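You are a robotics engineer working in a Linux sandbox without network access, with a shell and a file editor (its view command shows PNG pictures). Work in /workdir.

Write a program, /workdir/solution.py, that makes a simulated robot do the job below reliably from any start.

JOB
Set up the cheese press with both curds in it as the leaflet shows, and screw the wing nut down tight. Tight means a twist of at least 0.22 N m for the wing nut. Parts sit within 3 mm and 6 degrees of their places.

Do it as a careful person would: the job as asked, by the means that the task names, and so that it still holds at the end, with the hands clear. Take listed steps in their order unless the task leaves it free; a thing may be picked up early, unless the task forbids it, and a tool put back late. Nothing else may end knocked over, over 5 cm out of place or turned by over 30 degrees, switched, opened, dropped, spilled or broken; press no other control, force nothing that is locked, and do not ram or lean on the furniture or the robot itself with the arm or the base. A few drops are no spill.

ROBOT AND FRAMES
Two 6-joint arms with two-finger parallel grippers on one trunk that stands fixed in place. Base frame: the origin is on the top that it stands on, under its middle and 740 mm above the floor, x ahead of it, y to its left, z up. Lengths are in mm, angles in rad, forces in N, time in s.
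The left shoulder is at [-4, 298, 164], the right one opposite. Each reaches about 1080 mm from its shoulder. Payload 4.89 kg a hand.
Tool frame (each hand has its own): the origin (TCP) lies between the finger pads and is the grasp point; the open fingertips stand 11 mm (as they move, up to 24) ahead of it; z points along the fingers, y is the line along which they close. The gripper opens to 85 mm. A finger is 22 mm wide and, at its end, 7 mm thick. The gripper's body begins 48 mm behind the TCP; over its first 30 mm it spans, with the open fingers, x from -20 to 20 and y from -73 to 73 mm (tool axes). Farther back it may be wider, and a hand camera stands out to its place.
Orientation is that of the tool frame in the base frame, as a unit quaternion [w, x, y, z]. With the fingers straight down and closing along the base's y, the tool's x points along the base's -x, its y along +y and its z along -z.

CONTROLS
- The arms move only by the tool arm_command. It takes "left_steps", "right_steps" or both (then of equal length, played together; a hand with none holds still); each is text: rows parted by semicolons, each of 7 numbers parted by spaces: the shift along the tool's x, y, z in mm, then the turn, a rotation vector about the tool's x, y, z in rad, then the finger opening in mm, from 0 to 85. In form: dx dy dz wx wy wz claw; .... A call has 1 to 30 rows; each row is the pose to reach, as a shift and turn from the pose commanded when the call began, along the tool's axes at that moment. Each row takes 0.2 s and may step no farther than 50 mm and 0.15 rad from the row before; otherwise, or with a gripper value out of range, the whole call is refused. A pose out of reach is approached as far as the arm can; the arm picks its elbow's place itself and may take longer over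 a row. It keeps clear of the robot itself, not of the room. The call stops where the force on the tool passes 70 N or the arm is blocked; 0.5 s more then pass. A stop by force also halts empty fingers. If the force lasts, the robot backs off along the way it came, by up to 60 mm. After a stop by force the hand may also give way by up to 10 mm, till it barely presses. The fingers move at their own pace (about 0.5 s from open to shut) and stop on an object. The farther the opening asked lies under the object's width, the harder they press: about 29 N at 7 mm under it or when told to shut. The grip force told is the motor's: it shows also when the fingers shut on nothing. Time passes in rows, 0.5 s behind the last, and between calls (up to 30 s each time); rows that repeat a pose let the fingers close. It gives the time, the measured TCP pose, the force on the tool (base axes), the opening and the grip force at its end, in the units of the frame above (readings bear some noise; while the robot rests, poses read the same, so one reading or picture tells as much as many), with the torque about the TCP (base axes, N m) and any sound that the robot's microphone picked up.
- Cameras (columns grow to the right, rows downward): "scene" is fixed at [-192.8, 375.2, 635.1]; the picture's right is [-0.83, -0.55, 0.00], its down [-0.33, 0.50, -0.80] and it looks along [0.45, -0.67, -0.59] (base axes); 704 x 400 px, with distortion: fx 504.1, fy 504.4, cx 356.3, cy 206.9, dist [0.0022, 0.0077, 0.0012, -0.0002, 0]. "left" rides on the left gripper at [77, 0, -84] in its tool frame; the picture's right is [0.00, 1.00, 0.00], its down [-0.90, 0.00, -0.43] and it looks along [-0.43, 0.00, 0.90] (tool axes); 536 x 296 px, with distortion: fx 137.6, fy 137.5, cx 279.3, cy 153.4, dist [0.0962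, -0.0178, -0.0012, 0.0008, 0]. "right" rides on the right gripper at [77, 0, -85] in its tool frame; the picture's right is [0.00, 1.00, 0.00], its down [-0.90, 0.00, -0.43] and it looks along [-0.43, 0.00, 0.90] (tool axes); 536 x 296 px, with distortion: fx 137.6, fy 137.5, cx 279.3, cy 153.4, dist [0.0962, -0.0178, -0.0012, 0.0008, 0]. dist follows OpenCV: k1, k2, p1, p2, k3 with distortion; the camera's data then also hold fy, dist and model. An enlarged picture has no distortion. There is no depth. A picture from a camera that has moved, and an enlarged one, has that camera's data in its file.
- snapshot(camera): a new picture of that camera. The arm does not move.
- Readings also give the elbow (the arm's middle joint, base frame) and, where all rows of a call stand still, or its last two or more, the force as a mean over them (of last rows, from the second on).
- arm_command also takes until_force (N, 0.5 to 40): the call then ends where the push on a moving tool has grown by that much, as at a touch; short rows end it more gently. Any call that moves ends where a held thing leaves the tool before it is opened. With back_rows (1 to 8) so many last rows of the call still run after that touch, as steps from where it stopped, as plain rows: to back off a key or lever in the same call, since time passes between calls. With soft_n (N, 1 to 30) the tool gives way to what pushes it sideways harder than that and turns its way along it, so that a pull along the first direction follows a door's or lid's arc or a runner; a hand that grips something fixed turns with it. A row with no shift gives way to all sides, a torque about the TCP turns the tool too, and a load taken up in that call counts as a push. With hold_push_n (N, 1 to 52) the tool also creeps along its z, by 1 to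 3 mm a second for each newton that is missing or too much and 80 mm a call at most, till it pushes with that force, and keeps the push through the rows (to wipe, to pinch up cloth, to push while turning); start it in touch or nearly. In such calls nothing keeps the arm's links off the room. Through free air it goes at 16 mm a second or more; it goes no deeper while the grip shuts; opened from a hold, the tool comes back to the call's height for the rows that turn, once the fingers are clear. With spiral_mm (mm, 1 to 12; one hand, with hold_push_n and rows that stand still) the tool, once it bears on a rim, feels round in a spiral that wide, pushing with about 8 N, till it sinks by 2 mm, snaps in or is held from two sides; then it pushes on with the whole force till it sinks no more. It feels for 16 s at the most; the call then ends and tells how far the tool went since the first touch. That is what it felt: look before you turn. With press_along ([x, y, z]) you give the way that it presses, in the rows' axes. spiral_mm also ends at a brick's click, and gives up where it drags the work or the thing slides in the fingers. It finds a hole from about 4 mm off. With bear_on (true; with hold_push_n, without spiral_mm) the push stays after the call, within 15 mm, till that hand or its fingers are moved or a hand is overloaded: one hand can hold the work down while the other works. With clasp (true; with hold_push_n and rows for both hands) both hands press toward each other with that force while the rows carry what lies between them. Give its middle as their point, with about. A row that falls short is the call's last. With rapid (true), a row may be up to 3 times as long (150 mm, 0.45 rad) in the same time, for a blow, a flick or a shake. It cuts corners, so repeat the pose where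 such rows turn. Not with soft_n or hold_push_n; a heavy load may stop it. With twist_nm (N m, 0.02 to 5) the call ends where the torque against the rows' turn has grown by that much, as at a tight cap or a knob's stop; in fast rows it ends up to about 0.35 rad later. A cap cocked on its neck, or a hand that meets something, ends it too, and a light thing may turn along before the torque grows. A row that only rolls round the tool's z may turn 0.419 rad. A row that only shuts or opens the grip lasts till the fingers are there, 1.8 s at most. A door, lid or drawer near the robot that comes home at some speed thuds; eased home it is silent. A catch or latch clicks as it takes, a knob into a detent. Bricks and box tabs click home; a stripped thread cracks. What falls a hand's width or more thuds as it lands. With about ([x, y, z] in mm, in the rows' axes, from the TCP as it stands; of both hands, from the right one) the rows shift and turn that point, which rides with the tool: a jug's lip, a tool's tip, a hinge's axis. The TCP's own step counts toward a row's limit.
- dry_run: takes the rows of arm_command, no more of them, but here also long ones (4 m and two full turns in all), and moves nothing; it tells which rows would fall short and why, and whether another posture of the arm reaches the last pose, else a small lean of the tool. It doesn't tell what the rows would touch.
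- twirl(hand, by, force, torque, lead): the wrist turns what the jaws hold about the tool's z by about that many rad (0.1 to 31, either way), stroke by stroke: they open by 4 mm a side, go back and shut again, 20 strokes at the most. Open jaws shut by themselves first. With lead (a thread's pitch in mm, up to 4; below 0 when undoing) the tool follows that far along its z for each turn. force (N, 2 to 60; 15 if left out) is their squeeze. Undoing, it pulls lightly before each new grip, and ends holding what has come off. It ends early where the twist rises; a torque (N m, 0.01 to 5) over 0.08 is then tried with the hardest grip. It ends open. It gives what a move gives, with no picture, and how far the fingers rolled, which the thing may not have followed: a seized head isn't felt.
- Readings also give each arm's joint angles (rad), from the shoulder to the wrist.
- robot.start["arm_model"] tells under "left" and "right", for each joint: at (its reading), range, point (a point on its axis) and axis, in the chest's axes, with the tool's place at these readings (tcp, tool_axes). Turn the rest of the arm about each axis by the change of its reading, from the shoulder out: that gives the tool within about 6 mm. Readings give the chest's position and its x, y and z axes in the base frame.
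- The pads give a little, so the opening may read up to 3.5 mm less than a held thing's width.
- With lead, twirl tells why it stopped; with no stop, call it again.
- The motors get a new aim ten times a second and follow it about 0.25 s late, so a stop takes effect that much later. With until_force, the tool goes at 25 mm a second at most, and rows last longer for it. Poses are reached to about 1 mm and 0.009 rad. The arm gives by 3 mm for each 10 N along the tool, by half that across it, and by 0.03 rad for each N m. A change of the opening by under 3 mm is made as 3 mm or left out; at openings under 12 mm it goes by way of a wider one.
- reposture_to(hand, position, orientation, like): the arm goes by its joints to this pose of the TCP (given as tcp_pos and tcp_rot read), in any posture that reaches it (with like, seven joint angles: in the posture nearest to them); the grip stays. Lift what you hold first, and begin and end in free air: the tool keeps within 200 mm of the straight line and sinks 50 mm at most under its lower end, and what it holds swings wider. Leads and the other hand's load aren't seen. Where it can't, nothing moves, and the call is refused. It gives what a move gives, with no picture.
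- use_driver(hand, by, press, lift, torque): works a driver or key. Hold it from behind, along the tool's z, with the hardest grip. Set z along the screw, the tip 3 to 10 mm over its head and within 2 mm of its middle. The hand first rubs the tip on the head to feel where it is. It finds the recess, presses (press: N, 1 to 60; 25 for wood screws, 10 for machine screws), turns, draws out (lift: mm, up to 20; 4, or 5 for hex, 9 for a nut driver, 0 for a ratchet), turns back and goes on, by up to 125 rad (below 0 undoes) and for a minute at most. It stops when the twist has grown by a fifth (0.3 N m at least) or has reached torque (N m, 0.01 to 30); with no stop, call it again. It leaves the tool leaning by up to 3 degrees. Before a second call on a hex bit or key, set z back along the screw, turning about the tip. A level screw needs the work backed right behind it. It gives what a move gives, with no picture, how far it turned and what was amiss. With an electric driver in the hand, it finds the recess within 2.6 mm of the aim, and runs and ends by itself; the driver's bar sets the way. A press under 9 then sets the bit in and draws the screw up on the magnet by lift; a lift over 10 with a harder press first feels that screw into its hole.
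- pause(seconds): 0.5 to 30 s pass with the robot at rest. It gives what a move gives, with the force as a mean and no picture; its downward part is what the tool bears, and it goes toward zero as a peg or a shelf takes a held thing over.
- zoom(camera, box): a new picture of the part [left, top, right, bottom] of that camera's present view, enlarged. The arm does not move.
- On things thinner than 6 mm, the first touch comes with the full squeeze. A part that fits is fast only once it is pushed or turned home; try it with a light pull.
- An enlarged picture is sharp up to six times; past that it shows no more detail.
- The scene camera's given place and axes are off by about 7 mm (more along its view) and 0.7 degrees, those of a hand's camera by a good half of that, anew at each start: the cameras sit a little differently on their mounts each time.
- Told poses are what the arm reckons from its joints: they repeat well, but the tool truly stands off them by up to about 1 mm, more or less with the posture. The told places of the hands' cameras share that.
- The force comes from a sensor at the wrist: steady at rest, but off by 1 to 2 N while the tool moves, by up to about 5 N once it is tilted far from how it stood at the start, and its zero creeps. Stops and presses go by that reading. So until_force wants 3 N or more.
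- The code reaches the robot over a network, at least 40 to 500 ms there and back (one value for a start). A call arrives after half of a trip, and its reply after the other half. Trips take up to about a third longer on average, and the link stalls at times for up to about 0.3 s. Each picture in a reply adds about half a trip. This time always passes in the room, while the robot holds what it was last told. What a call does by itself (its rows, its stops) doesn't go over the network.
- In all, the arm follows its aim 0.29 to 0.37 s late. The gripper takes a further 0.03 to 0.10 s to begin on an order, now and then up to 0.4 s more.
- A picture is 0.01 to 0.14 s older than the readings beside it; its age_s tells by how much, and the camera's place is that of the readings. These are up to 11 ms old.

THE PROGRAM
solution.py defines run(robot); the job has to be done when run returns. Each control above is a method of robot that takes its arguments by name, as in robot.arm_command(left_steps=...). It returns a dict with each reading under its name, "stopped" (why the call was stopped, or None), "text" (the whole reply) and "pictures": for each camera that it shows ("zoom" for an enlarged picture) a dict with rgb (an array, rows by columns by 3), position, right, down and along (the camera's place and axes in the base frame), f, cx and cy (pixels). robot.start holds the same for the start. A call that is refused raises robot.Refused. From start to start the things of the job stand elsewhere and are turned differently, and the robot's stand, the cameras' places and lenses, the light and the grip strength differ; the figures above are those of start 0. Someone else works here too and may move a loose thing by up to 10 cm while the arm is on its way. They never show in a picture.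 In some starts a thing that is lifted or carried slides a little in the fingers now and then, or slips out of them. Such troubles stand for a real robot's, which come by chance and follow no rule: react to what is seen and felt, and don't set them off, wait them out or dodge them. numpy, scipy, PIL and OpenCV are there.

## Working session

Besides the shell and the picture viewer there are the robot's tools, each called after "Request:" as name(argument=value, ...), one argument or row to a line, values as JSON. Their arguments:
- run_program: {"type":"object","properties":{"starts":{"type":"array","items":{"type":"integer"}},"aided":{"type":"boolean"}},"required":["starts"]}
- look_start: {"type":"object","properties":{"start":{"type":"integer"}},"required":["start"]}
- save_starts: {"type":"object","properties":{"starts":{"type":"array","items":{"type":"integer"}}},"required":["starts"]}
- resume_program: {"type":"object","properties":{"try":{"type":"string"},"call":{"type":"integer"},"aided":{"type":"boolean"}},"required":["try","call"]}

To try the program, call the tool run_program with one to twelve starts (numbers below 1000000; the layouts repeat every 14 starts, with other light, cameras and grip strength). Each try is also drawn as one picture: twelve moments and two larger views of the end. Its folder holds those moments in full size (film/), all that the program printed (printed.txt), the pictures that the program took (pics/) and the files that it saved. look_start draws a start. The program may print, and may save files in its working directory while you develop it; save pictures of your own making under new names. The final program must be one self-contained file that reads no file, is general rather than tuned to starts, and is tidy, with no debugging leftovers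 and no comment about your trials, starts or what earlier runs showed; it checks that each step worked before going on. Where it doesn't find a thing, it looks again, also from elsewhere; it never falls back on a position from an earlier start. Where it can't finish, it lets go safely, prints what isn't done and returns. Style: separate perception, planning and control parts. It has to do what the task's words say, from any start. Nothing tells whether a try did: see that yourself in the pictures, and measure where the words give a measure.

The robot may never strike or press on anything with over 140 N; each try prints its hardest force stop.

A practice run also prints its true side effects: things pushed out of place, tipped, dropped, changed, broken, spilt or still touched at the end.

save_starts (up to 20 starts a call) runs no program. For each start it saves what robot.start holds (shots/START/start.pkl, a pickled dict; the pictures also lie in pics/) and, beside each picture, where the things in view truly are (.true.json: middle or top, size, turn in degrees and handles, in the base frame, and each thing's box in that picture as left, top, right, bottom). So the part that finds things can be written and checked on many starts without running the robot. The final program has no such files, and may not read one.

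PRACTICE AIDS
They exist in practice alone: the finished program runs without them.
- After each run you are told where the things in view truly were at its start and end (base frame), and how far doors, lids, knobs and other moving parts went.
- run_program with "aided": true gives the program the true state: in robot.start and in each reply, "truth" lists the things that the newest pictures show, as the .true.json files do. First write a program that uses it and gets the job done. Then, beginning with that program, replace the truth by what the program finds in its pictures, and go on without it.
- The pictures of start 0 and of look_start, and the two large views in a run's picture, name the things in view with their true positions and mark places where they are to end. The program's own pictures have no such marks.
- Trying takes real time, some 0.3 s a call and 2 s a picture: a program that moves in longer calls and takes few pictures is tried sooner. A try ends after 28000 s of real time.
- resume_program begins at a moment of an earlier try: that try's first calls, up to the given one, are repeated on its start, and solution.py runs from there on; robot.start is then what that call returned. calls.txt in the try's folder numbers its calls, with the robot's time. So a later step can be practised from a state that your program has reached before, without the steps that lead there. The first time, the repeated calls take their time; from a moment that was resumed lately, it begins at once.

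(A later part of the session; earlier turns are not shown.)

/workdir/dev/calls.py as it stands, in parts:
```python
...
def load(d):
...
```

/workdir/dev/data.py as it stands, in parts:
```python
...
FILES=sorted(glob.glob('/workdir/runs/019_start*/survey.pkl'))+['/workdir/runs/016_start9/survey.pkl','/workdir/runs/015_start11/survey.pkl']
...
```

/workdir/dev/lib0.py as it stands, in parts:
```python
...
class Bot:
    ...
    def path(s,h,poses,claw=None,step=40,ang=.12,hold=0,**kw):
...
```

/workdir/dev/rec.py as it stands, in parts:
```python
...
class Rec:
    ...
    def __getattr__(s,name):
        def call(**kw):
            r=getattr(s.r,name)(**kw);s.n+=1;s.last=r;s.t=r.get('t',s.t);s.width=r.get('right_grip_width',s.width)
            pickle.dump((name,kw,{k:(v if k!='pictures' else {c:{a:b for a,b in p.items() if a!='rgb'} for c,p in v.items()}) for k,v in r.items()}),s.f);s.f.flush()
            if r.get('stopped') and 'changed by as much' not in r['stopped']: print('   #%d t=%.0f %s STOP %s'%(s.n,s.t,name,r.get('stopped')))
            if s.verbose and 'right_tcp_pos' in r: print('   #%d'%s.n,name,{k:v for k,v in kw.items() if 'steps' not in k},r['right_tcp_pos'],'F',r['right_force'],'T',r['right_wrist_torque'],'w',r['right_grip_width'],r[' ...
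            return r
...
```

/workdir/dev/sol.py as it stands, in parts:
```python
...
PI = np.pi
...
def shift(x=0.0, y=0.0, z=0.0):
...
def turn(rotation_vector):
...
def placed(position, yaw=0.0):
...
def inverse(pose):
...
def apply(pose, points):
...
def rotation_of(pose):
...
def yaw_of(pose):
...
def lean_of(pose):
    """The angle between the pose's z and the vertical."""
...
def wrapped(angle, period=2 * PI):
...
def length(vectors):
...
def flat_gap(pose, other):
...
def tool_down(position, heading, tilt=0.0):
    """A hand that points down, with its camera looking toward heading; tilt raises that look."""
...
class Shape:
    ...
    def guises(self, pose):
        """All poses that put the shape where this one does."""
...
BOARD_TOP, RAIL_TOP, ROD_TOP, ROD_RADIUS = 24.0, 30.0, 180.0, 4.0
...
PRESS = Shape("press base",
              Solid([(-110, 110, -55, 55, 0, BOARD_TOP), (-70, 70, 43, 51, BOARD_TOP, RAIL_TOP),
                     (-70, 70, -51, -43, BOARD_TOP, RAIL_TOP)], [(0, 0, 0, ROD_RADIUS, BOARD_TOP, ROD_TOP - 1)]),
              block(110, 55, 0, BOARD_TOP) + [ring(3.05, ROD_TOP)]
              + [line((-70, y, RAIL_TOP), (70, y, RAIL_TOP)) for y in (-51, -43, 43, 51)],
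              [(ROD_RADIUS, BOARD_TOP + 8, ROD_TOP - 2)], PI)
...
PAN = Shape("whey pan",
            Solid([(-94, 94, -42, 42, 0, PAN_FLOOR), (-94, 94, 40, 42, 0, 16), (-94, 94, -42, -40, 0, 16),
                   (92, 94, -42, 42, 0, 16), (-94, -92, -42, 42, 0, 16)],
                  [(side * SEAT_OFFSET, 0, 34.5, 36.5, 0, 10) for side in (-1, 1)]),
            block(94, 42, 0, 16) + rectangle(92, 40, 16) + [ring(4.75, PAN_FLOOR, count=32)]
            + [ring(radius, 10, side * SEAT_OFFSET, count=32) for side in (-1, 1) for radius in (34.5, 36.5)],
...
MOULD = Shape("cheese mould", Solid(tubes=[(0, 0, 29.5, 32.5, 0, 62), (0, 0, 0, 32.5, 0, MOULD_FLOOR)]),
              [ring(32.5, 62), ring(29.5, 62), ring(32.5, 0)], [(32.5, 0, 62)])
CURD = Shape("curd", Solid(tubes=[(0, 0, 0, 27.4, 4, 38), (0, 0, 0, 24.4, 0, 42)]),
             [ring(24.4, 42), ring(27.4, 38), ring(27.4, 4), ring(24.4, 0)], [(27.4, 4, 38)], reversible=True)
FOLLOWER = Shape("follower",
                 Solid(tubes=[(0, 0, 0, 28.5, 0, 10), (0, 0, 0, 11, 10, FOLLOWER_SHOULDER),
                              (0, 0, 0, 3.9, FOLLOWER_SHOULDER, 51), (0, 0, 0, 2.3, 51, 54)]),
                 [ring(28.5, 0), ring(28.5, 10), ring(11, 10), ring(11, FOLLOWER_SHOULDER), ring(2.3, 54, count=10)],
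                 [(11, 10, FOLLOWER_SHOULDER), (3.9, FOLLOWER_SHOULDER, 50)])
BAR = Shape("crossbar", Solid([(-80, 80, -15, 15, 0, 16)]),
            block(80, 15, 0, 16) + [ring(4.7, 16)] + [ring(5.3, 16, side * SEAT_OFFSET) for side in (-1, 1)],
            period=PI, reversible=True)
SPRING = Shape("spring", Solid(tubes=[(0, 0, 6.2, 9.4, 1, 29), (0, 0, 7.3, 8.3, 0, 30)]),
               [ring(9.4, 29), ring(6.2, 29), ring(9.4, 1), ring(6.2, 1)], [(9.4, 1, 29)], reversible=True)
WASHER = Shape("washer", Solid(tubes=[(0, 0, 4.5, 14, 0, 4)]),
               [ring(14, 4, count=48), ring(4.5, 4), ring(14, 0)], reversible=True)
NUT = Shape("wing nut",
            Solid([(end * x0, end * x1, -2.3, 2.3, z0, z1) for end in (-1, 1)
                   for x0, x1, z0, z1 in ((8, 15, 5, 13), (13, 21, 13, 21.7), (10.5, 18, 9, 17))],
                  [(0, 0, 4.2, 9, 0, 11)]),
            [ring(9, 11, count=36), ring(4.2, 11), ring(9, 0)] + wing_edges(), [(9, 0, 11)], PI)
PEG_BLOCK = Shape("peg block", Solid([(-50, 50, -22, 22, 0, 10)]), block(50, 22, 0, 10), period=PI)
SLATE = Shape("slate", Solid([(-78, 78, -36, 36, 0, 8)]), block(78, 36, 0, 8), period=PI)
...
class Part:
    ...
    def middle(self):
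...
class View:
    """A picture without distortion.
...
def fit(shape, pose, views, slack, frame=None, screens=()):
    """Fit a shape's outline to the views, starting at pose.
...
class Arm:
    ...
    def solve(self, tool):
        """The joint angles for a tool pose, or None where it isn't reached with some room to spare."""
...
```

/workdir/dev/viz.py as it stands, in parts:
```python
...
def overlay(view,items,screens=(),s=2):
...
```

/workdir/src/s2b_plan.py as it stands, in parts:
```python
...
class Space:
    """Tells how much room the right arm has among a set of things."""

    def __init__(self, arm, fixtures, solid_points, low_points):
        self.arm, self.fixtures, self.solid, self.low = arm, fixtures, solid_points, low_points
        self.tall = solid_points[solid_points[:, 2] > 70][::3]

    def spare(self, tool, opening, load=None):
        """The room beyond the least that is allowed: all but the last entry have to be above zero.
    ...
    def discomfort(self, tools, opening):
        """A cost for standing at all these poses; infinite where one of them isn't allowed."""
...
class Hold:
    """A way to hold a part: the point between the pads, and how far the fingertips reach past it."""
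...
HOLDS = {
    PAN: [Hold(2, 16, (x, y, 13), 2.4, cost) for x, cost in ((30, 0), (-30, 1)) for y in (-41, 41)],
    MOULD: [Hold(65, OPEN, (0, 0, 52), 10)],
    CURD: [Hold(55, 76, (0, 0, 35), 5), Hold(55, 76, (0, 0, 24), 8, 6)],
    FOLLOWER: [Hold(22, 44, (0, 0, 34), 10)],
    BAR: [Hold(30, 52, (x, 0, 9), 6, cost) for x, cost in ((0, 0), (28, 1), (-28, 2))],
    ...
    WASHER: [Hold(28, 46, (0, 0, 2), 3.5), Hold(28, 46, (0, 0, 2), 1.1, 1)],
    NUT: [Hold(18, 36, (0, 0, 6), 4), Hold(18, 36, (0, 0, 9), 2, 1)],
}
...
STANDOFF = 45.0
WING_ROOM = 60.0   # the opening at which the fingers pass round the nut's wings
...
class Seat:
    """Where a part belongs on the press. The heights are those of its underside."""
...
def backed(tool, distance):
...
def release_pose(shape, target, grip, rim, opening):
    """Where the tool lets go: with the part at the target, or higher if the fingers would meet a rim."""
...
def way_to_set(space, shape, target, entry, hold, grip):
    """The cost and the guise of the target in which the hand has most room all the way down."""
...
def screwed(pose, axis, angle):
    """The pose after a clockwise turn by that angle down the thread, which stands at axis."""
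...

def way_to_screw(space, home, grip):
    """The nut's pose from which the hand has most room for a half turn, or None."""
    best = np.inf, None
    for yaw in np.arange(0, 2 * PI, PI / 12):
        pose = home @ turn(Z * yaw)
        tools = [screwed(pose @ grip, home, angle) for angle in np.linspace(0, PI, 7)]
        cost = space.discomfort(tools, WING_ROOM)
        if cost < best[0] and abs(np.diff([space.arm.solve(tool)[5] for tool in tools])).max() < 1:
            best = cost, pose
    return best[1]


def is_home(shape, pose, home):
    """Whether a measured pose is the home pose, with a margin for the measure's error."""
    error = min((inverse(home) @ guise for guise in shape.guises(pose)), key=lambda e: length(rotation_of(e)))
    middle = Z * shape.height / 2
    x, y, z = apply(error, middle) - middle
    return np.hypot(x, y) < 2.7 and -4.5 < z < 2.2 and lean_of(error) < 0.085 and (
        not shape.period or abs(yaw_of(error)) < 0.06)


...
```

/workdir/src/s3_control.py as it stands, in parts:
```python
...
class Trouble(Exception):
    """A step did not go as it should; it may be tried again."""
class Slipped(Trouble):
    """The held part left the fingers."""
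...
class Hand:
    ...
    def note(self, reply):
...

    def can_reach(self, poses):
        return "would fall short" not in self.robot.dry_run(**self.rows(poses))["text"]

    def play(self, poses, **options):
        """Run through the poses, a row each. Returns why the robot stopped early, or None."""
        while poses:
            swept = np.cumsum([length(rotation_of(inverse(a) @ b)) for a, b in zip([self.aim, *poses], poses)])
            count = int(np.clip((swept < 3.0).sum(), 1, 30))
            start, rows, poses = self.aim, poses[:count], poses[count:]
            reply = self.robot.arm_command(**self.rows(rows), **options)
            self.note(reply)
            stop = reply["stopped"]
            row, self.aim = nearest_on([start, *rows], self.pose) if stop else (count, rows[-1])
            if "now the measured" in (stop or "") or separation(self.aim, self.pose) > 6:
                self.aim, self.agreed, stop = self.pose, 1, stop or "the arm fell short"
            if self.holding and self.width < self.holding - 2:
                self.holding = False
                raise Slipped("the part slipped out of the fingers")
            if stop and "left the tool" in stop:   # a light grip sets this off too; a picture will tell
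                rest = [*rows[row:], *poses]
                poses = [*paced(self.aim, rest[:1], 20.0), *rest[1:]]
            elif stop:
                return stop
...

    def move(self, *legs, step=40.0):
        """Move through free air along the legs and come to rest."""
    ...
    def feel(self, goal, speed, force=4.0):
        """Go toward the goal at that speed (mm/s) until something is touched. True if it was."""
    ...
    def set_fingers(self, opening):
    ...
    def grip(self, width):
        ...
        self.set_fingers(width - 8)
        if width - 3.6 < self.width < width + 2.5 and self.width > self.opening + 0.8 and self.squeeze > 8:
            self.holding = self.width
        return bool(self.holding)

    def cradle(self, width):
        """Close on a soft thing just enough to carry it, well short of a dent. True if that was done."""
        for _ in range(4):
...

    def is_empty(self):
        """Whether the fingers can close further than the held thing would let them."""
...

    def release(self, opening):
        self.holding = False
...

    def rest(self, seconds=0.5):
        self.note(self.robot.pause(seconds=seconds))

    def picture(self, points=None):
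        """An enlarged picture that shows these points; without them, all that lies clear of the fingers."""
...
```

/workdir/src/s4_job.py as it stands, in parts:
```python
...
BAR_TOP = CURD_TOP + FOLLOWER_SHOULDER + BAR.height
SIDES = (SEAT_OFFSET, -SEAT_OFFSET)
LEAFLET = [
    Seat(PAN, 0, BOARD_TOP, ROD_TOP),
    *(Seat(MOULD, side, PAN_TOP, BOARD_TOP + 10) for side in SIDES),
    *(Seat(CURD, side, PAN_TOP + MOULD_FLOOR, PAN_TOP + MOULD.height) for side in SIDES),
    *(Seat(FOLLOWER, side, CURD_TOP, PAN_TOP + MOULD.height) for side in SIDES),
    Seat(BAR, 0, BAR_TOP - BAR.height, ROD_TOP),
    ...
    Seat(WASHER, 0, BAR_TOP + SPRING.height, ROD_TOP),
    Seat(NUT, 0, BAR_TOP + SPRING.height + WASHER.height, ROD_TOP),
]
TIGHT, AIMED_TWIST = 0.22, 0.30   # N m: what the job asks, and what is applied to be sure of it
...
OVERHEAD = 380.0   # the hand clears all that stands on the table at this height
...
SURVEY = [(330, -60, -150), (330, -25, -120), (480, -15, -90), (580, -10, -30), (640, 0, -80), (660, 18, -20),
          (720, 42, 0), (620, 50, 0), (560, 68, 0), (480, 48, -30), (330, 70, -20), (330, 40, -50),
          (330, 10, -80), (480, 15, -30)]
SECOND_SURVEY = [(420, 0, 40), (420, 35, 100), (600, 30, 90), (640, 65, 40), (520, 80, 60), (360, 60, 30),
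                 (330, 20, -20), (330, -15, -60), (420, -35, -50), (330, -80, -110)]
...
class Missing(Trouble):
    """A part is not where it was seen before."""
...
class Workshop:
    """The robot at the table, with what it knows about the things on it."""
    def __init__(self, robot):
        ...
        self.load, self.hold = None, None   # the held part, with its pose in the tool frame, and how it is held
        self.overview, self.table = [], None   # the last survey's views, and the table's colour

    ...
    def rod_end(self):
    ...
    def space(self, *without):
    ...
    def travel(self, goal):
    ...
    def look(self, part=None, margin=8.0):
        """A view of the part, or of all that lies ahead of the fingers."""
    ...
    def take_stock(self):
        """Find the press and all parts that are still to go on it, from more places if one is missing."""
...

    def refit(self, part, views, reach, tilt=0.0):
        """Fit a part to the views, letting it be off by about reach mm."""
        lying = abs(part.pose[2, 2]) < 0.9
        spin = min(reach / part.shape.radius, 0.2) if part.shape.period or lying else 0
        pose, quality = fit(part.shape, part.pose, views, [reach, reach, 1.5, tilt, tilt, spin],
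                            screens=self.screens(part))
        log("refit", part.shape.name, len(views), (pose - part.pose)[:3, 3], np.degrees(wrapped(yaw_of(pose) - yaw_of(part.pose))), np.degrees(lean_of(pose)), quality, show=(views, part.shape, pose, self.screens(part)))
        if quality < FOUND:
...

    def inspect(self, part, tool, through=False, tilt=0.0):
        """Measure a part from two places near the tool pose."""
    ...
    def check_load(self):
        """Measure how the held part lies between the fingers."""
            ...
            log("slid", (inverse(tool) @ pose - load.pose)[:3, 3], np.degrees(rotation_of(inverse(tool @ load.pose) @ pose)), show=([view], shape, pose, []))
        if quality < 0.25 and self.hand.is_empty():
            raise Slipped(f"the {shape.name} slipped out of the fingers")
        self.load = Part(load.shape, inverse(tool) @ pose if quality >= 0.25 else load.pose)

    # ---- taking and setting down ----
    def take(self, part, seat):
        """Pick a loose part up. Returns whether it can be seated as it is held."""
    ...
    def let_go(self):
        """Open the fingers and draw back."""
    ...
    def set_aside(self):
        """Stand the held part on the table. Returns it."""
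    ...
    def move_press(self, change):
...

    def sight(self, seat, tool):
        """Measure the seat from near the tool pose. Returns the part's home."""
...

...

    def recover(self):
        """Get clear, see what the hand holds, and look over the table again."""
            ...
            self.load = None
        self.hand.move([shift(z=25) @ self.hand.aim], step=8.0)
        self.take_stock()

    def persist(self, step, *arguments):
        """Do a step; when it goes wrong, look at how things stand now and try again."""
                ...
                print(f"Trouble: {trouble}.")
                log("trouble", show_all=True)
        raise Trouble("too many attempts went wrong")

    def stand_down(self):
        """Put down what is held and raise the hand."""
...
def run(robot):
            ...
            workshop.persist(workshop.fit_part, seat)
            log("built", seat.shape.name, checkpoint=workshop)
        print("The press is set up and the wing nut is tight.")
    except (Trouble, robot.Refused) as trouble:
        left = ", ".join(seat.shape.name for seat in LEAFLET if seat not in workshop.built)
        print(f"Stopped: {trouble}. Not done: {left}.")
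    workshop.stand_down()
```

```bash
cd /workdir/dev; python3 calls.py ../runs/016_start9 108 135 | cut -c1-200; python3 - <<'EOF'
import pickle
f=open('/workdir/runs/016_start9/calls.pkl','rb');n=0
while True:
    try: name,kw,r=pickle.load(f)
    except EOFError: break
    if name=='arm_command' and r['right_grip_force']>0.5 or r.get('stopped') and 'left the' in r['stopped']: print((n,r['right_grip_width'],r['right_grip_force'],float(kw['right_steps'].split()[-1]),'L' if 'left the' in (r.get('stopped') or '') else ''),end=' ')
    n+=1
EOF
```

```text
109 arm_c t204.7 6 last 70.1 -75.1 -0.189 -7e-05 -6e-05 -1e-05 76  [247.2, -31.8, 94.7] F [0.0, 0.6, -0.7] T [-0.1, 0.01, 0.01] w 77.5 0.0 
111 arm_c t206.8 4 last 0.922 1 10.9 -7e-05 -5e-05 -1e-05 76  [246.1, -31.2, 84.2] F [0.6, 0.1, -0.2] T [-0.02, 0.08, 0.01] w 77.5 0.0 
112 arm_c t209.6 10 last 0.124 -0.0321 35 -7e-05 -5e-05 -1e-05 76 {'until_force': 4.0} [246.4, -31.6, 49.1] F [0.4, 0.6, 0.2] T [-0.1, 0.05, 0.01] w 77.5 0.1 
113 arm_c t211.1 2 last 0 0 0 0 0 0 49.7  [246.6, -31.6, 50.2] F [-0.5, -0.7, 3.6] T [-0.02, 0.07, 0.01] w 48.8 3.2 
114 arm_c t213.0 5 last 0 0 -16 0 0 0 49.7  [246.1, -31.9, 65.3] F [0.4, 0.4, -1.4] T [-0.07, 0.06, -0.01] w 48.5 3.1 
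116 arm_c t220.2 27 last 118 -285 -88.7 0.00425 0.0061 1.79 49.7  [322.8, -329.7, 155.6] F [0.1, -0.1, -0.8] T [0.02, 0.01, 0.01] w 48.5 2.5 
118 arm_c t223.6 11 last 34.8 150 -0.631 -0 6e-05 -4e-05 49.7  [445.0, -235.5, 154.7] F [0.3, 0.1, -1.0] T [-0.01, 0.04, 0.0] w 48.5 2.7 
120 arm_c t226.9 10 last 35.7 -75.7 3.09 -0 6e-05 -4e-05 49.7  [361.5, -235.0, 151.8] F [0.7, 0.4, -1.1] T [-0.07, 0.1, 0.0] w 48.5 2.9 
122 arm_c t228.9 4 last 0.0056 0.0129 8.09 -0.00049 -0.00147 0.00087 49.7  [361.2, -235.1, 143.7] F [0.5, 0.3, -1.0] T [-0.05, 0.07, 0.0] w 48.5 3.3 
123 arm_c t232.3 13 last 0.0268 0.101 11 -1e-05 4e-05 -3e-05 49.7 {'until_force': 4.0} [361.3, -234.9, 132.6] F [0.5, 0.0, -0.9] T [-0.02, 0.08, 0.01] w 48.5 3.7 
124 arm_c t233.8 3 last 0.0109 0.0564 9.37 0 0 0 49.7 {'until_force': 4.0} [361.4, -234.8, 123.7] F [0.5, 0.1, -0.8] T [-0.03, 0.07, 0.01] w 48.5 2.9 
125 arm_c t237.3 13 last 0.014 0.0723 12 0 0 0 49.7 {'until_force': 3} [361.5, -234.9, 111.4] F [0.6, 0.0, -1.2] T [-0.01, 0.08, 0.02] w 48.5 2.9 
126 arm_c t238.7 2 last 0 0 0 0 0 0 67  [361.5, -234.9, 111.3] F [0.4, 0.0, -0.2] T [0.0, 0.06, 0.02] w 67.3 0.1 
127 arm_c t240.8 6 last -0.035 -0.181 -30 0 0 0 67  [361.5, -234.9, 141.5] F [0.5, -0.2, -0.6] T [0.01, 0.07, -0.01] w 67.3 0.1 
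129 arm_c t246.2 19 last 254 288 43.9 -0.00503 -0.00536 -2.03 76  [517.5, 116.0, 93.5] F [0.3, -0.6, -0.5] T [0.08, 0.05, 0.0] w 76.4 0.0 
131 arm_c t248.6 6 last 70 75.1 -0.337 -7e-05 -9e-05 2e-05 76  [415.3, 108.9, 93.5] F [0.9, 0.4, -0.6] T [-0.05, 0.13, 0.01] w 76.4 0.0 
133 arm_c t250.7 4 last 0.422 0.561 10.7 -7e-05 -9e-05 1e-05 76  [414.3, 109.5, 83.2] F [0.7, -0.2, -0.3] T [0.02, 0.09, 0.02] w 76.4 0.0 
134 arm_c t253.6 10 last 0.0667 -0.0692 34.8 -7e-05 -9e-05 2e-05 76 {'until_force': 4.0} [414.7, 108.7, 48.6] F [0.2, -0.2, 0.0] T [0.01, 0.02, 0.02] w 76.4 0.0 
135 arm_c t255.2 2 last 0 0 0 0 0 0 49.7  [414.8, 108.5, 49.5] F [-0.2, -0.5, 3.0] T [-0.05, 0.07, 0.01] w 49.6 2.8 
(50, 2.9, 30.7, 0.0, '') (51, 3.2, 30.0, 0.0, '') (53, 3.2, 31.0, 0.0, '') (55, 3.2, 29.8, 0.0, '') (58, 3.2, 30.5, 0.0, '') (60, 3.2, 30.3, 0.0, '') (61, 3.2, 30.5, 0.0, '') (62, 3.2, 30.0, 0.0, '') (63, 3.2, 30.1, 0.0, '') (73, 64.4, 33.9, 57.0, '') (74, 64.4, 34.3, 57.0, '') (76, 64.4, 33.7, 57.0, '') (78, 64.4, 33.9, 57.0, '') (80, 64.4, 34.1, 57.0, '') (82, 64.4, 33.9, 57.0, '') (83, 64.4, 33.8, 57.0, '') (93, 64.8, 33.9, 57.0, '') (94, 64.8, 34.5, 57.0, '') (96, 64.8, 33.8, 57.0, '') (98, 64.8, 34.4, 57.0, '') (100, 64.8, 34.1, 57.0, '') (102, 64.8, 34.5, 57.0, '') (103, 64.8, 34.1, 57.0, '') (113, 48.8, 3.2, 49.7, '') (114, 48.5, 3.1, 49.7, '') (116, 48.5, 2.5, 49.7, '') (118, 48.5, 2.7, 49.7, '') (120, 48.5, 2.9, 49.7, '') (122, 48.5, 3.3, 49.7, '') (123, 48.5, 3.7, 49.7, '') (124, 48.5, 2.9, 49.7, '') (125, 48.5, 2.9, 49.7, '') (135, 49.6, 2.8, 49.7, '') (136, 49.2, 2.5, 49.7, '') (138, 49.2, 2.4, 49.7, '') (140, 49.2, 1.8, 49.7, '') (142, 49.2, 2.8, 49.7, '') (144, 49.2, 2.2, 49.7, '') (145, 49.2, 2.5, 49.7, '') (146, 49.2, 2.6, 49.7, '') (147, 49.2, 2.6, 49.7, '') (157, 22.0, 34.6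, 14.0, '') (158, 22.0, 34.4, 14.0, '') (160, 22.0, 33.9, 14.0, '') (162, 22.0, 34.1, 14.0, '') (164, 22.0, 34.4, 14.0, '') (166, 22.0, 34.7, 14.0, '') (167, 22.0, 34.6, 14.0, '') (168, 22.0, 34.3, 14.0, '') (178, 22.0, 34.9, 14.0, '') (179, 22.0, 34.0, 14.0, '') (181, 22.0, 34.1, 14.0, '') (183, 22.0, 34.3, 14.0, '') (185, 22.0, 34.2, 14.0, '') (187, 22.0, 34.4, 14.0, '') (188, 22.0, 34.6, 14.0, '') (189, 22.0, 33.9, 14.0, '') (199, 30.0, 33.9, 22.0, '') (200, 30.0, 34.0, 22.0, '') (202, 30.0, 34.3, 22.0, '') (204, 30.0, 34.4, 22.0, '') (207, 30.0, 34.5, 22.0, '') (209, 30.0, 34.7, 22.0, '') (210, 30.0, 34.2, 22.0, '') (211, 30.0, 33.9, 22.0, '') (212, 30.0, 34.4, 22.0, '') (222, 18.8, 34.5, 11.0, '') (223, 18.8, 34.3, 11.0, '') (225, 18.8, 34.8, 11.0, '') (227, 18.8, 34.8, 11.0, '') (229, 18.8, 35.0, 11.0, '') (231, 18.8, 34.7, 11.0, '') (232, 18.8, 34.6, 11.0, '') (233, 18.8, 34.3, 11.0, '') (234, 18.8, 34.5, 11.0, '') (244, 27.9, 34.2, 20.0, '') (245, 27.9, 33.5, 20.0, '') (247, 27.9, 34.0, 20.0, '') (249, 27.9, 34.2, 20.0, '') (251, 27.9, 34.3, 20.0, '') (253, 27.9, 33.9, 20.0, '') (254, 27.9, 34.7, 20.0, '') (255, 27.9, 34.4, 20.0, '') 
```

```bash
cd /workdir; python3 - <<'EOF'
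p='src/s3_control.py';s=open(p).read()
a=s.index('    def is_empty(');b=s.index('    def release(')
s=s[:a]+s[b:]
s=s.replace("if self.holding and self.width < self.holding - 2:","if self.holding and (self.squeeze < 0.7 or self.width < 1.2):")
s=s.replace("(swept < 3.0)","(swept < PI + 0.003)")
s=s.replace('''        if width - 3.6 < self.width < width + 2.5 and self.width > self.opening + 0.8 and self.squeeze > 8:
            self.holding = self.width
        return bool(self.holding)
''','''        self.holding = max(width - 3.6, 1.4) < self.width < width + 2.5 and self.squeeze > 8
        return self.holding
''')
s=s.replace('''                self.holding = self.width
                break
            self.set_fingers(width + 2)
        return bool(self.holding)
''','''                self.holding = self.squeeze > 0.7
                break
            self.set_fingers(width + 2)
        return self.holding
''')
a=s.index('    def can_reach(');b=s.index('    def play(')
s=s[:a]+s[b:]
a=s.index('    def rest(');b=s.index('    def picture(')
s=s[:a]+s[b:]
open(p,'w').write(s)

p='src/s2b_plan.py';s=open(p).read()
a=s.index('def way_to_screw(');b=s.index('def is_home(')
s=s[:a]+'''def way_to_screw(space, poses, grip):
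    """Of the nut's poses, the one from which the hand turns it farthest and with most room, and that angle."""
    best = np.inf, None, 0.0
    for pose in poses:
        cost, wrist = 0.0, None
        for angle in np.linspace(0, PI, 9):
            tool = screwed(pose @ grip, pose, angle)
            cost = max(cost, space.discomfort([tool], WING_ROOM))
            if not np.isfinite(cost) or (angle and space.arm.solve(tool)[5] < wrist):
                break
            wrist = space.arm.solve(tool)[5]
            if angle and cost - 3 * angle < best[0]:
                best = cost - 3 * angle, pose, angle
    return best[1:]


'''+s[b:]
s=s.replace('''lean_of(error) < 0.085 and (
        not shape.period or abs(yaw_of(error)) < 0.06)''','''lean_of(error) < 0.085 and (
        shape not in (PAN, BAR) or abs(yaw_of(error)) < 0.06)''')
s=s.replace("NUT: [Hold(18, 36, (0, 0, 6), 4), Hold(18, 36, (0, 0, 9), 2, 1)]","NUT: [Hold(18, 36, (0, 0, 6), 3.3), Hold(18, 36, (0, 0, 9), 2, 1)]")
open(p,'w').write(s)

p='src/s4_job.py';s=open(p).read()
s=s.replace('''SIDES = (''','''WASHER_TOP = BAR_TOP + SPRING.height + WASHER.height
THREAD_START = ROD_TOP - 6   # the nut slips on this far before the thread takes it
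SIDES = (''')
s=s.replace("Seat(NUT, 0, BAR_TOP + SPRING.height + WASHER.height, ROD_TOP)","Seat(NUT, 0, THREAD_START, ROD_TOP)")
s=s.replace('''    def refit(self, part, views, reach, tilt=0.0):
        """Fit a part to the views, letting it be off by about reach mm."""
        lying = abs(part.pose[2, 2]) < 0.9
        spin = min(reach / part.shape.radius, 0.2) if part.shape.period or lying else 0
        pose, quality = fit(part.shape, part.pose, views, [reach, reach, 1.5, tilt, tilt, spin],
                            screens=self.screens(part))
''','''    def refit(self, part, views, reach, tilt=0.0):
        """Fit a part to the views, letting it be off by about reach mm."""
        lying = abs(part.pose[2, 2]) < 0.9
        spin = 0.2 if part.shape is NUT or lying else reach / part.shape.radius * bool(part.shape.period)
        pose, quality = fit(part.shape, part.pose, views, [reach, reach, min(reach, 1.5), tilt, tilt, spin],
                            screens=self.screens(part))
''')
s=s.replace('''        if quality < 0.25 and self.hand.is_empty():
            raise Slipped(f"the {shape.name} slipped out of the fingers")
        self.load = Part(load.shape, inverse(tool) @ pose if quality >= 0.25 else load.pose)
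''','''        self.load = Part(load.shape, inverse(tool) @ pose if quality > 0.25 else load.pose)
''')
a=s.index('    def sight(');b=s.index('    def recover(')
s=s[:a]+'''    def guide(self, seat):
        """The part that gives a seat beside the rod its place."""
        shape = PAN if seat.shape is MOULD else MOULD
        return next(part for s, part in self.built.items() if s.shape is shape and s.offset in (0, seat.offset))

    def home(self, seat):
        if not seat.offset:
            return seat.home(self.press.pose)
        x, y, _ = apply(self.guide(seat).pose, X * seat.offset * (seat.shape is MOULD))
        return placed([x, y, seat.level], yaw_of(self.press.pose))

    def sight(self, seat, tool):
        """Measure the seat from near the tool pose."""
        if seat.offset:
            self.inspect(self.guide(seat), tool)
            return
        tip = self.rod_end
        self.inspect(tip, tool)
        self.move_press(shift(*(tip.pose - self.rod_end.pose)[:2, 3]))
        if seat.shape in (PAN, BAR):
            before = self.press.pose
            self.refit(self.press, [self.look(self.press)], 1.0)
            turned, self.press.pose = yaw_of(inverse(before) @ self.press.pose), before
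            self.move_press(before @ turn(Z * turned) @ inverse(before))

    def line_up(self, seat):
        """Bring the held part to just above its seat. Returns the pose in which it is to go home."""
        shape, rise, grip = seat.shape, seat.entry - seat.level, inverse(self.load.pose)
        planned = self.home(seat)
        if shape is NUT:
            target, _ = way_to_screw(self.space(), [planned @ turn(Z * k * PI / 8) for k in range(16)], grip)
        else:
            _, target = way_to_set(self.space(), shape, planned, seat.entry, self.hold, grip)
        if target is None:
            self.set_aside()
            raise Trouble(f"the hand has no room to seat the {shape.name}")
        self.sight(seat, shift(z=rise + 14) @ target @ grip)
        target = self.home(seat) @ inverse(planned) @ target
        self.travel(shift(z=rise + 12) @ target @ grip)
        self.check_load()
        self.hand.move([shift(z=rise + 4) @ target @ inverse(self.load.pose)], step=15.0)
        return target

    def lower(self, seat, target):
        """Feel the held part into its seat. True if it got there."""
        shape, rise, grip = seat.shape, seat.entry - seat.level, inverse(self.load.pose)
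        home = release_pose(shape, target, grip, seat.entry + target[2, 3] - seat.level, self.hold.width)
        deepest = shift(z=0 if shape in (CURD, FOLLOWER) else -3) @ home
        touched = rise > 10 and self.hand.feel(shift(z=rise - 7) @ target @ grip, 5)
        if not touched and rise > 25:
            touched = self.hand.feel(shift(z=12) @ home, 25)
        if not touched:
            touched = self.hand.feel(deepest, 5, 3)
        log("lowered", touched, (self.hand.pose - home)[:3, 3], self.hand.force)
        if shape is NUT and (self.hand.pose - home)[2, 3] > 1:   # the rod's chamfer centres it under a firmer push
            self.hand.feel(deepest, 4, 6)
            log("pushed", (self.hand.pose - home)[:3, 3], self.hand.force)
        return (self.hand.pose - home)[2, 3] < (1 if shape is NUT else 3)

    def put(self, seat):
        """Bring the held part home, measuring anew each time that it catches on something. Returns it."""
        for _ in range(3):
            target = self.line_up(seat)
            above = self.hand.aim
            if self.lower(seat, target):
                self.let_go()
                self.loose.append(Part(seat.shape, target))
                return self.loose[-1]
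            self.hand.move([shift(z=10) @ above], step=8.0)
            self.check_load()
        self.set_aside()
        raise Trouble(f"the {seat.shape.name} did not go home")

    def lookout(self, part):
        """A tool pose over a part of the press."""
        if flat_gap(self.hand.aim, part.pose) < 100 and self.hand.aim[2, 3] < ROD_TOP + 100:
            return shift(z=max(part.middle[2] + 45 - self.hand.aim[2, 3], 0)) @ self.hand.aim
        return tool_down([*part.middle[:2], ROD_TOP + 70], np.arctan2(*(part.middle - self.arm.foot)[1::-1]))

    def confirm(self, seat, part):
        """Look at a part from two sides, and count it as built in if it is home. True if it is."""
        self.inspect(part, self.lookout(part), tilt=min(1.5 / part.shape.radius, 0.04))
        home = self.home(seat)
        log("confirm", (part.middle - Part(part.shape, home).middle), is_home(part.shape, part.pose, home))
        if is_home(part.shape, part.pose, home):
            self.loose.remove(part)
            yaw = yaw_of(home) + wrapped(yaw_of(part.pose) - yaw_of(home), PI)
            self.built[seat] = Part(part.shape, placed([*part.middle[:2], seat.level], yaw))
        return seat in self.built

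    def fit_part(self, seat):
        """One step of the leaflet."""
        if not self.load:
            home = self.home(seat)
            part = min((p for p in self.loose if p.shape is seat.shape), key=lambda p: flat_gap(p.pose, home))
            if flat_gap(part.pose, home) < 15 and self.confirm(seat, part):
                return
            if not self.take(part, seat):
                self.take(self.set_aside(), seat)
        if not self.confirm(seat, self.put(seat)):
            raise Trouble(f"the {seat.shape.name} is not home")

    # ---- screwing ----

    def stroke(self, nut, sweep, slowly):
        """Grip the nut and turn it by sweep, or until it is tight. Returns the twist at the end."""
        hand, start, angle = self.hand, self.hand.aim, 0.0
        idle = hand.torque[2]
        if not hand.grip(HOLDS[NUT][0].width):
            log("regrip failed", hand.width, hand.squeeze)
            hand.release(WING_ROOM)
            raise Missing(nut)
        if not slowly:
            rows = [screwed(start, nut.pose, a) for a in np.arange(PI / 24, sweep + 0.01, PI / 24)]
            hand.play([*rows, rows[-1]], twist_nm=0.1)
            angle = length(rotation_of(inverse(start) @ hand.aim))
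        twist = hand.torque[2] - idle
        log("stroke", np.degrees(sweep), np.degrees(angle), twist, hand.pose[2, 3], hand.force, hand.width, truth=("press base", "wing nut"))
        while angle < sweep - 0.02 and twist < AIMED_TWIST:
            angle = min(angle + np.interp(twist, (0.1, 0.2), (0.14, 0.06)), sweep)
            hand.play([screwed(start, nut.pose, angle)] * 2)
            twist = hand.torque[2] - idle
            log("step", np.degrees(angle), twist, hand.force, hand.width, truth=("press base", "wing nut"))
        hand.release(WING_ROOM)
        nut.pose = screwed(nut.pose, nut.pose, angle)
        return twist

    def tighten(self):
        """Screw the nut down, stroke by stroke, until it bears on the washer and takes the twist."""
        nut, grip, twist = self.built[LEAFLET[-1]], HOLDS[NUT][0].tool(0), 0.0
        self.hand.opening = WING_ROOM
        for count in range(30):
            pose, sweep = way_to_screw(self.space(nut), NUT.guises(nut.pose), grip)
            if pose is None:
                raise Trouble("the hand has no room to turn the wing nut")
            nut.pose = pose
            if count:
                self.hand.move(self.arm.sweep(self.hand.aim, pose @ grip))
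            else:
                self.inspect(nut, backed(pose @ grip, STANDOFF), True)
                self.hand.feel(nut.pose @ grip, 20)
            twist = self.stroke(nut, sweep, slowly=twist > 0.08 or (not count and pose[2, 3] < WASHER_TOP + 2))
            self.refit(nut, [self.look(nut)], 0.4)
            if twist >= AIMED_TWIST:
                break
        self.hand.move([shift(z=40) @ self.hand.aim], step=10.0)
        self.inspect(nut, self.lookout(nut))
        log("tight", twist, nut.pose[:3, 3])
        if twist < TIGHT or nut.pose[2, 3] > WASHER_TOP + 1.5:
            raise Trouble("the wing nut is not down tight")

    # ---- getting over troubles ----

'''+s[b:]
s=s.replace('''        print("The press is set up''','''        workshop.persist(workshop.tighten)
        print("The press is set up''')
s=s.replace('''        left = ", ".join(seat.shape.name for seat in LEAFLET if seat not in workshop.built)
        print(f"Stopped: {trouble}. Not done: {left}.")''','''        left = [f"putting the {seat.shape.name} on" for seat in LEAFLET if seat not in workshop.built]
        print(f"Stopped: {trouble}. Not done: {', '.join([*left, 'tightening the wing nut'])}.")''')
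s=s.replace('''        self.hand.move([shift(z=25) @ self.hand.aim], step=8.0)
        self.take_stock()''','''        if self.hand.aim[2, 3] < OVERHEAD - 30:
            self.hand.move([shift(z=25) @ self.hand.aim], step=8.0)
        self.take_stock()''')
open(p,'w').write(s)
EOF
cat > dev/mk.py <<'EOF'
import sys,glob,re
src=''.join(open(f).read() for f in sorted(glob.glob('/workdir/src/s*.py')))
open('/workdir/dev/sol.py','w').write(src)
clean=''.join(l for l in src.splitlines(True) if not re.match(r'\s*log\(',l))
compile(clean,'x','exec');open('/workdir/dev/final.py','w').write(clean)
EOF
cat > dev/drv.py <<'EOF'
"""dev driver: logging, overlays, checkpoints"""
import sys; sys.path.insert(0,'/workdir/dev')
import sol, pickle, os, time, traceback
from viz import *
from rec import Rec
R=[None];T0=time.time()
SH={s.name:s for s in(PRESS,PAN,MOULD,CURD,FOLLOWER,BAR,SPRING,WASHER,NUT,SLATE,PEG_BLOCK)}
def fmt(a):
    if isinstance(a,(float,np.floating)): return '%.2f'%a
    if isinstance(a,list) and a and isinstance(a[0],tuple) and isinstance(a[0][-1],Part): return ' '.join('%.2f@%s'%(m,p.middle.round().astype(int).tolist()) for m,p in sorted(a,key=lambda e:-e[0])[:4])
    return str(a)
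def pic(v): return dict(rgb=v.rgb,position=v.told[:3,3],right=v.told[:3,0],down=v.told[:3,1],along=v.told[:3,2],f=v.focal,cx=v.centre[0]+.5,cy=v.centre[1]+.5)
def log(*a,show=None,truth=(),checkpoint=None,show_all=False):
    extra=[(t['centre'][2],t['yaw']) for t in R[0].last.get('truth') or [] if t['name'] in truth] if truth else []
    print('[#%d]'%R[0].n,*map(fmt,a),*extra,flush=True)
    if show:
        views,shape,pose,screens=show
        name='v%03d_%s_%s'%(R[0].n,a[0],shape.name.split()[-1])
        pickle.dump((a[0],shape.name,pose,views[0].mount.error,[(pic(v),[p for _,p in v.screens],R[0].width) for v in views]),open(name+'.pkl','wb'))
        cv2.imwrite(name+'.jpg',np.hstack([cv2.resize(overlay(v,[(shape,pose)],screens),(1072,588)) for v in views[-3:]]))
    if a[0] in('stock','built','trouble','mount'): save(R[1],a[0])
sol.log=log
def save(w,tag):
    P=lambda L:[(p.shape.name,p.pose) for p in L]
    st=dict(mount=w.mount.error,fixtures=w.fixtures,clutter=w.clutter,press=w.press and w.press.pose,loose=P(w.loose),props=P(w.props),table=w.table,hold=w.hold,
        built=[(LEAFLET.index(s),p.pose) for s,p in w.built.items()],load=w.load and (w.load.shape.name,w.load.pose),aim=w.hand.aim,opening=w.hand.opening,holding=w.hand.holding,start=R[0].start0)
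    if tag=='stock': st['overview']=[(pic(v),v.screens[0][1],v.open) for v in w.overview]
    pickle.dump(st,open('state_%03d_%s.pkl'%(R[0].n,tag),'wb')); print('   t=%.0f real=%.0f'%(R[0].t,time.time()-T0))
def restore(robot,f):
    st=pickle.load(open(f,'rb'));now=robot.start;robot.start=robot.start0=st['start']
    w=Workshop(robot);R[1:]=[w]
    if 'right_tcp_pos' not in now: now=robot.pause(seconds=.5)
    w.hand.note(now);w.hand.aim=st['aim'];w.mount.error=st['mount'];w.fixtures=st['fixtures'];w.clutter=st['clutter'];w.press=st['press'] is not None and Part(PRESS,st['press']) or None
    w.loose=[Part(SH[n],p) for n,p in st['loose']];w.props=[Part(SH[n],p) for n,p in st['props']];w.built={LEAFLET[k]:Part(LEAFLET[k].shape,p) for k,p in st['built']}
    w.load=st['load'] and Part(SH[st['load'][0]],st['load'][1]);w.hand.opening=st['opening'];w.hand.holding=st['holding'];w.table=st['table'];w.hold=st['hold']
    for p,tool,op in st.get('overview',[]): w.overview.append(View(p,w.mount));w.overview[-1].open=op
    return w
def whole(robot):
    R[0]=Rec(robot);R[0].start0=robot.start;init=Workshop.__init__
    def hook(self,r): init(self,r);R[1:]=[self]
    Workshop.__init__=hook
    sol.run(R[0])
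def resume(robot,f,recover=False,steps=99):
    R[0]=Rec(robot);R[0].n=int(f.split('state_')[1][:3]);w=restore(R[0],f)
    if recover: w.recover()
    for seat in [s for s in LEAFLET if s not in w.built][:steps]: w.persist(w.fit_part,seat);log('built',seat.shape.name)
    if len(w.built)==len(LEAFLET): w.persist(w.tighten)
    w.stand_down()
class Fake:
    def __init__(s,st): s.start=st;s.n=0;s.t=0;s.width=85
def offline(f):
    R[0]=Fake(pickle.load(open(f,'rb'))['start']);return restore(R[0],f)
EOF
cat > solution.py <<'EOF'
import sys; sys.path.insert(0,'/workdir/dev')
from drv import whole
def run(robot): whole(robot)
EOF
cp solution.py dev/whole.py
sed -i 's/, checkpoint=workshop//; s/, show_all=True//' src/s4_job.py
python3 dev/mk.py; cd dev; cat > u8.py <<'EOF'
from data import *
S,V,arm,fx=load(FILES[0]);sp=Space(arm,fx,np.zeros((0,3)),np.zeros((0,3)));prev=None
for d,b,h in SURVEY+SECOND_SURVEY+SURVEY[:1]:
    T=tool_down(apply(placed(arm.foot*[1,1,0],np.radians(b)),[d,0,OVERHEAD]),np.radians(h))
    sw=arm.sweep(prev,T) if prev is not None else [T];prev=T
    print((d,b,h),T[:2,3].round(),arm.solve(T),sw and np.min([sp.spare(t,85) for t in sw],0)[3:6],sw and round(min(t[2,3] for t in sw)))
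EOF
python3 u8.py
```

```text
(330, -60, -150) [ 225. -706.] [-1.47 -0.45  1.82  1.38  1.57  1.15] [ 87.   231.55 191.01] 380
(330, -25, -120) [ 359. -560.] [-0.85 -0.45  1.82  1.38  1.57  1.24] [ 87.   230.2  140.94] 380
(480, -15, -90) [ 524. -544.] [-0.54 -0.07  1.55  1.48  1.57  1.03] [ 87.   244.94 157.12] 380
(580, -10, -30) [ 631. -521.] [-0.41  0.18  1.29  1.47  1.57  0.12] [ 87.   258.98 209.63] 380
(640, 0, -80) [ 700. -420.] [-0.21  0.33  1.1   1.43  1.57  1.19] [ 87.   259.   198.48] 380
(660, 18, -20) [ 688. -216.] [0.11 0.39 1.02 1.41 1.57 0.46] [ 87.   259.05 187.71] 380
(720, 42, 0) [595.  62.] [0.55 0.57 0.75 1.31 1.57 0.55] [ 87.   259.09 187.61] 380
(620, 50, 0) [459.  55.] [0.65 0.28 1.17 1.44 1.57 0.65] [ 87.   259.02 188.72] 380
(560, 68, 0) [270.  99.] [0.95 0.13 1.35 1.48 1.57 0.95] [ 87.   258.98  82.67] 380
(480, 48, -30) [381. -63.] [ 0.55 -0.07  1.55  1.48  1.57  1.08] [ 87.   258.98  99.74] 380
(330, 70, -20) [ 173. -110.] [ 0.8  -0.45  1.82  1.38  1.57  1.15] [ 87.   231.55 127.68] 380
(330, 40, -50) [ 313. -208.] [ 0.28 -0.45  1.82  1.38  1.57  1.15] [ 87.   231.55 152.68] 380
(330, 10, -80) [ 385. -363.] [-0.24 -0.45  1.82  1.38  1.57  1.15] [ 87.   231.55 141.55] 380
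(480, 15, -30) [ 524. -296.] [-0.02 -0.07  1.55  1.48  1.57  0.5 ] [ 87.   248.01 151.82] 380
(420, 0, 40) [ 480. -420.] [-0.32 -0.22  1.68  1.46  1.57 -1.02] [ 87.   256.96 185.96] 380
(420, 35, 100) [ 404. -179.] [ 0.29 -0.22  1.68  1.46  1.57 -1.46] [ 87.   256.96 183.87] 380
(600, 30, 90) [ 580. -120.] [ 0.3   0.23  1.23  1.46  1.57 -1.27] [ 87.   258.57 189.64] 380
(640, 65, 40) [331. 160.] [0.92 0.33 1.1  1.43 1.57 0.23] [ 87.   259.01  91.62] 380
(520, 80, 60) [150.  92.] [1.14 0.03 1.46 1.49 1.57 0.09] [ 87.   258.98  29.85] 380
(360, 60, 30) [ 240. -108.] [ 0.67 -0.37  1.78  1.41  1.57  0.14] [ 87.   239.28  71.68] 380
(330, 20, -20) [ 370. -307.] [-0.07 -0.45  1.82  1.38  1.57  0.28] [ 87.   224.2  169.46] 380
(330, -15, -60) [ 379. -506.] [-0.68 -0.45  1.82  1.38  1.57  0.37] [ 87.   224.31 120.07] 380
(420, -35, -50) [ 404. -661.] [-0.94 -0.22  1.68  1.46  1.57 -0.06] [ 87.   229.36 137.19] 380
(330, -80, -110) [ 117. -745.] [-1.81 -0.45  1.82  1.38  1.57  0.11] [ 87.   224.45 224.3 ] 380
(330, -60, -150) [ 225. -706.] [-1.47 -0.45  1.82  1.38  1.57  1.15] [ 87.   223.99 191.01] 380
```

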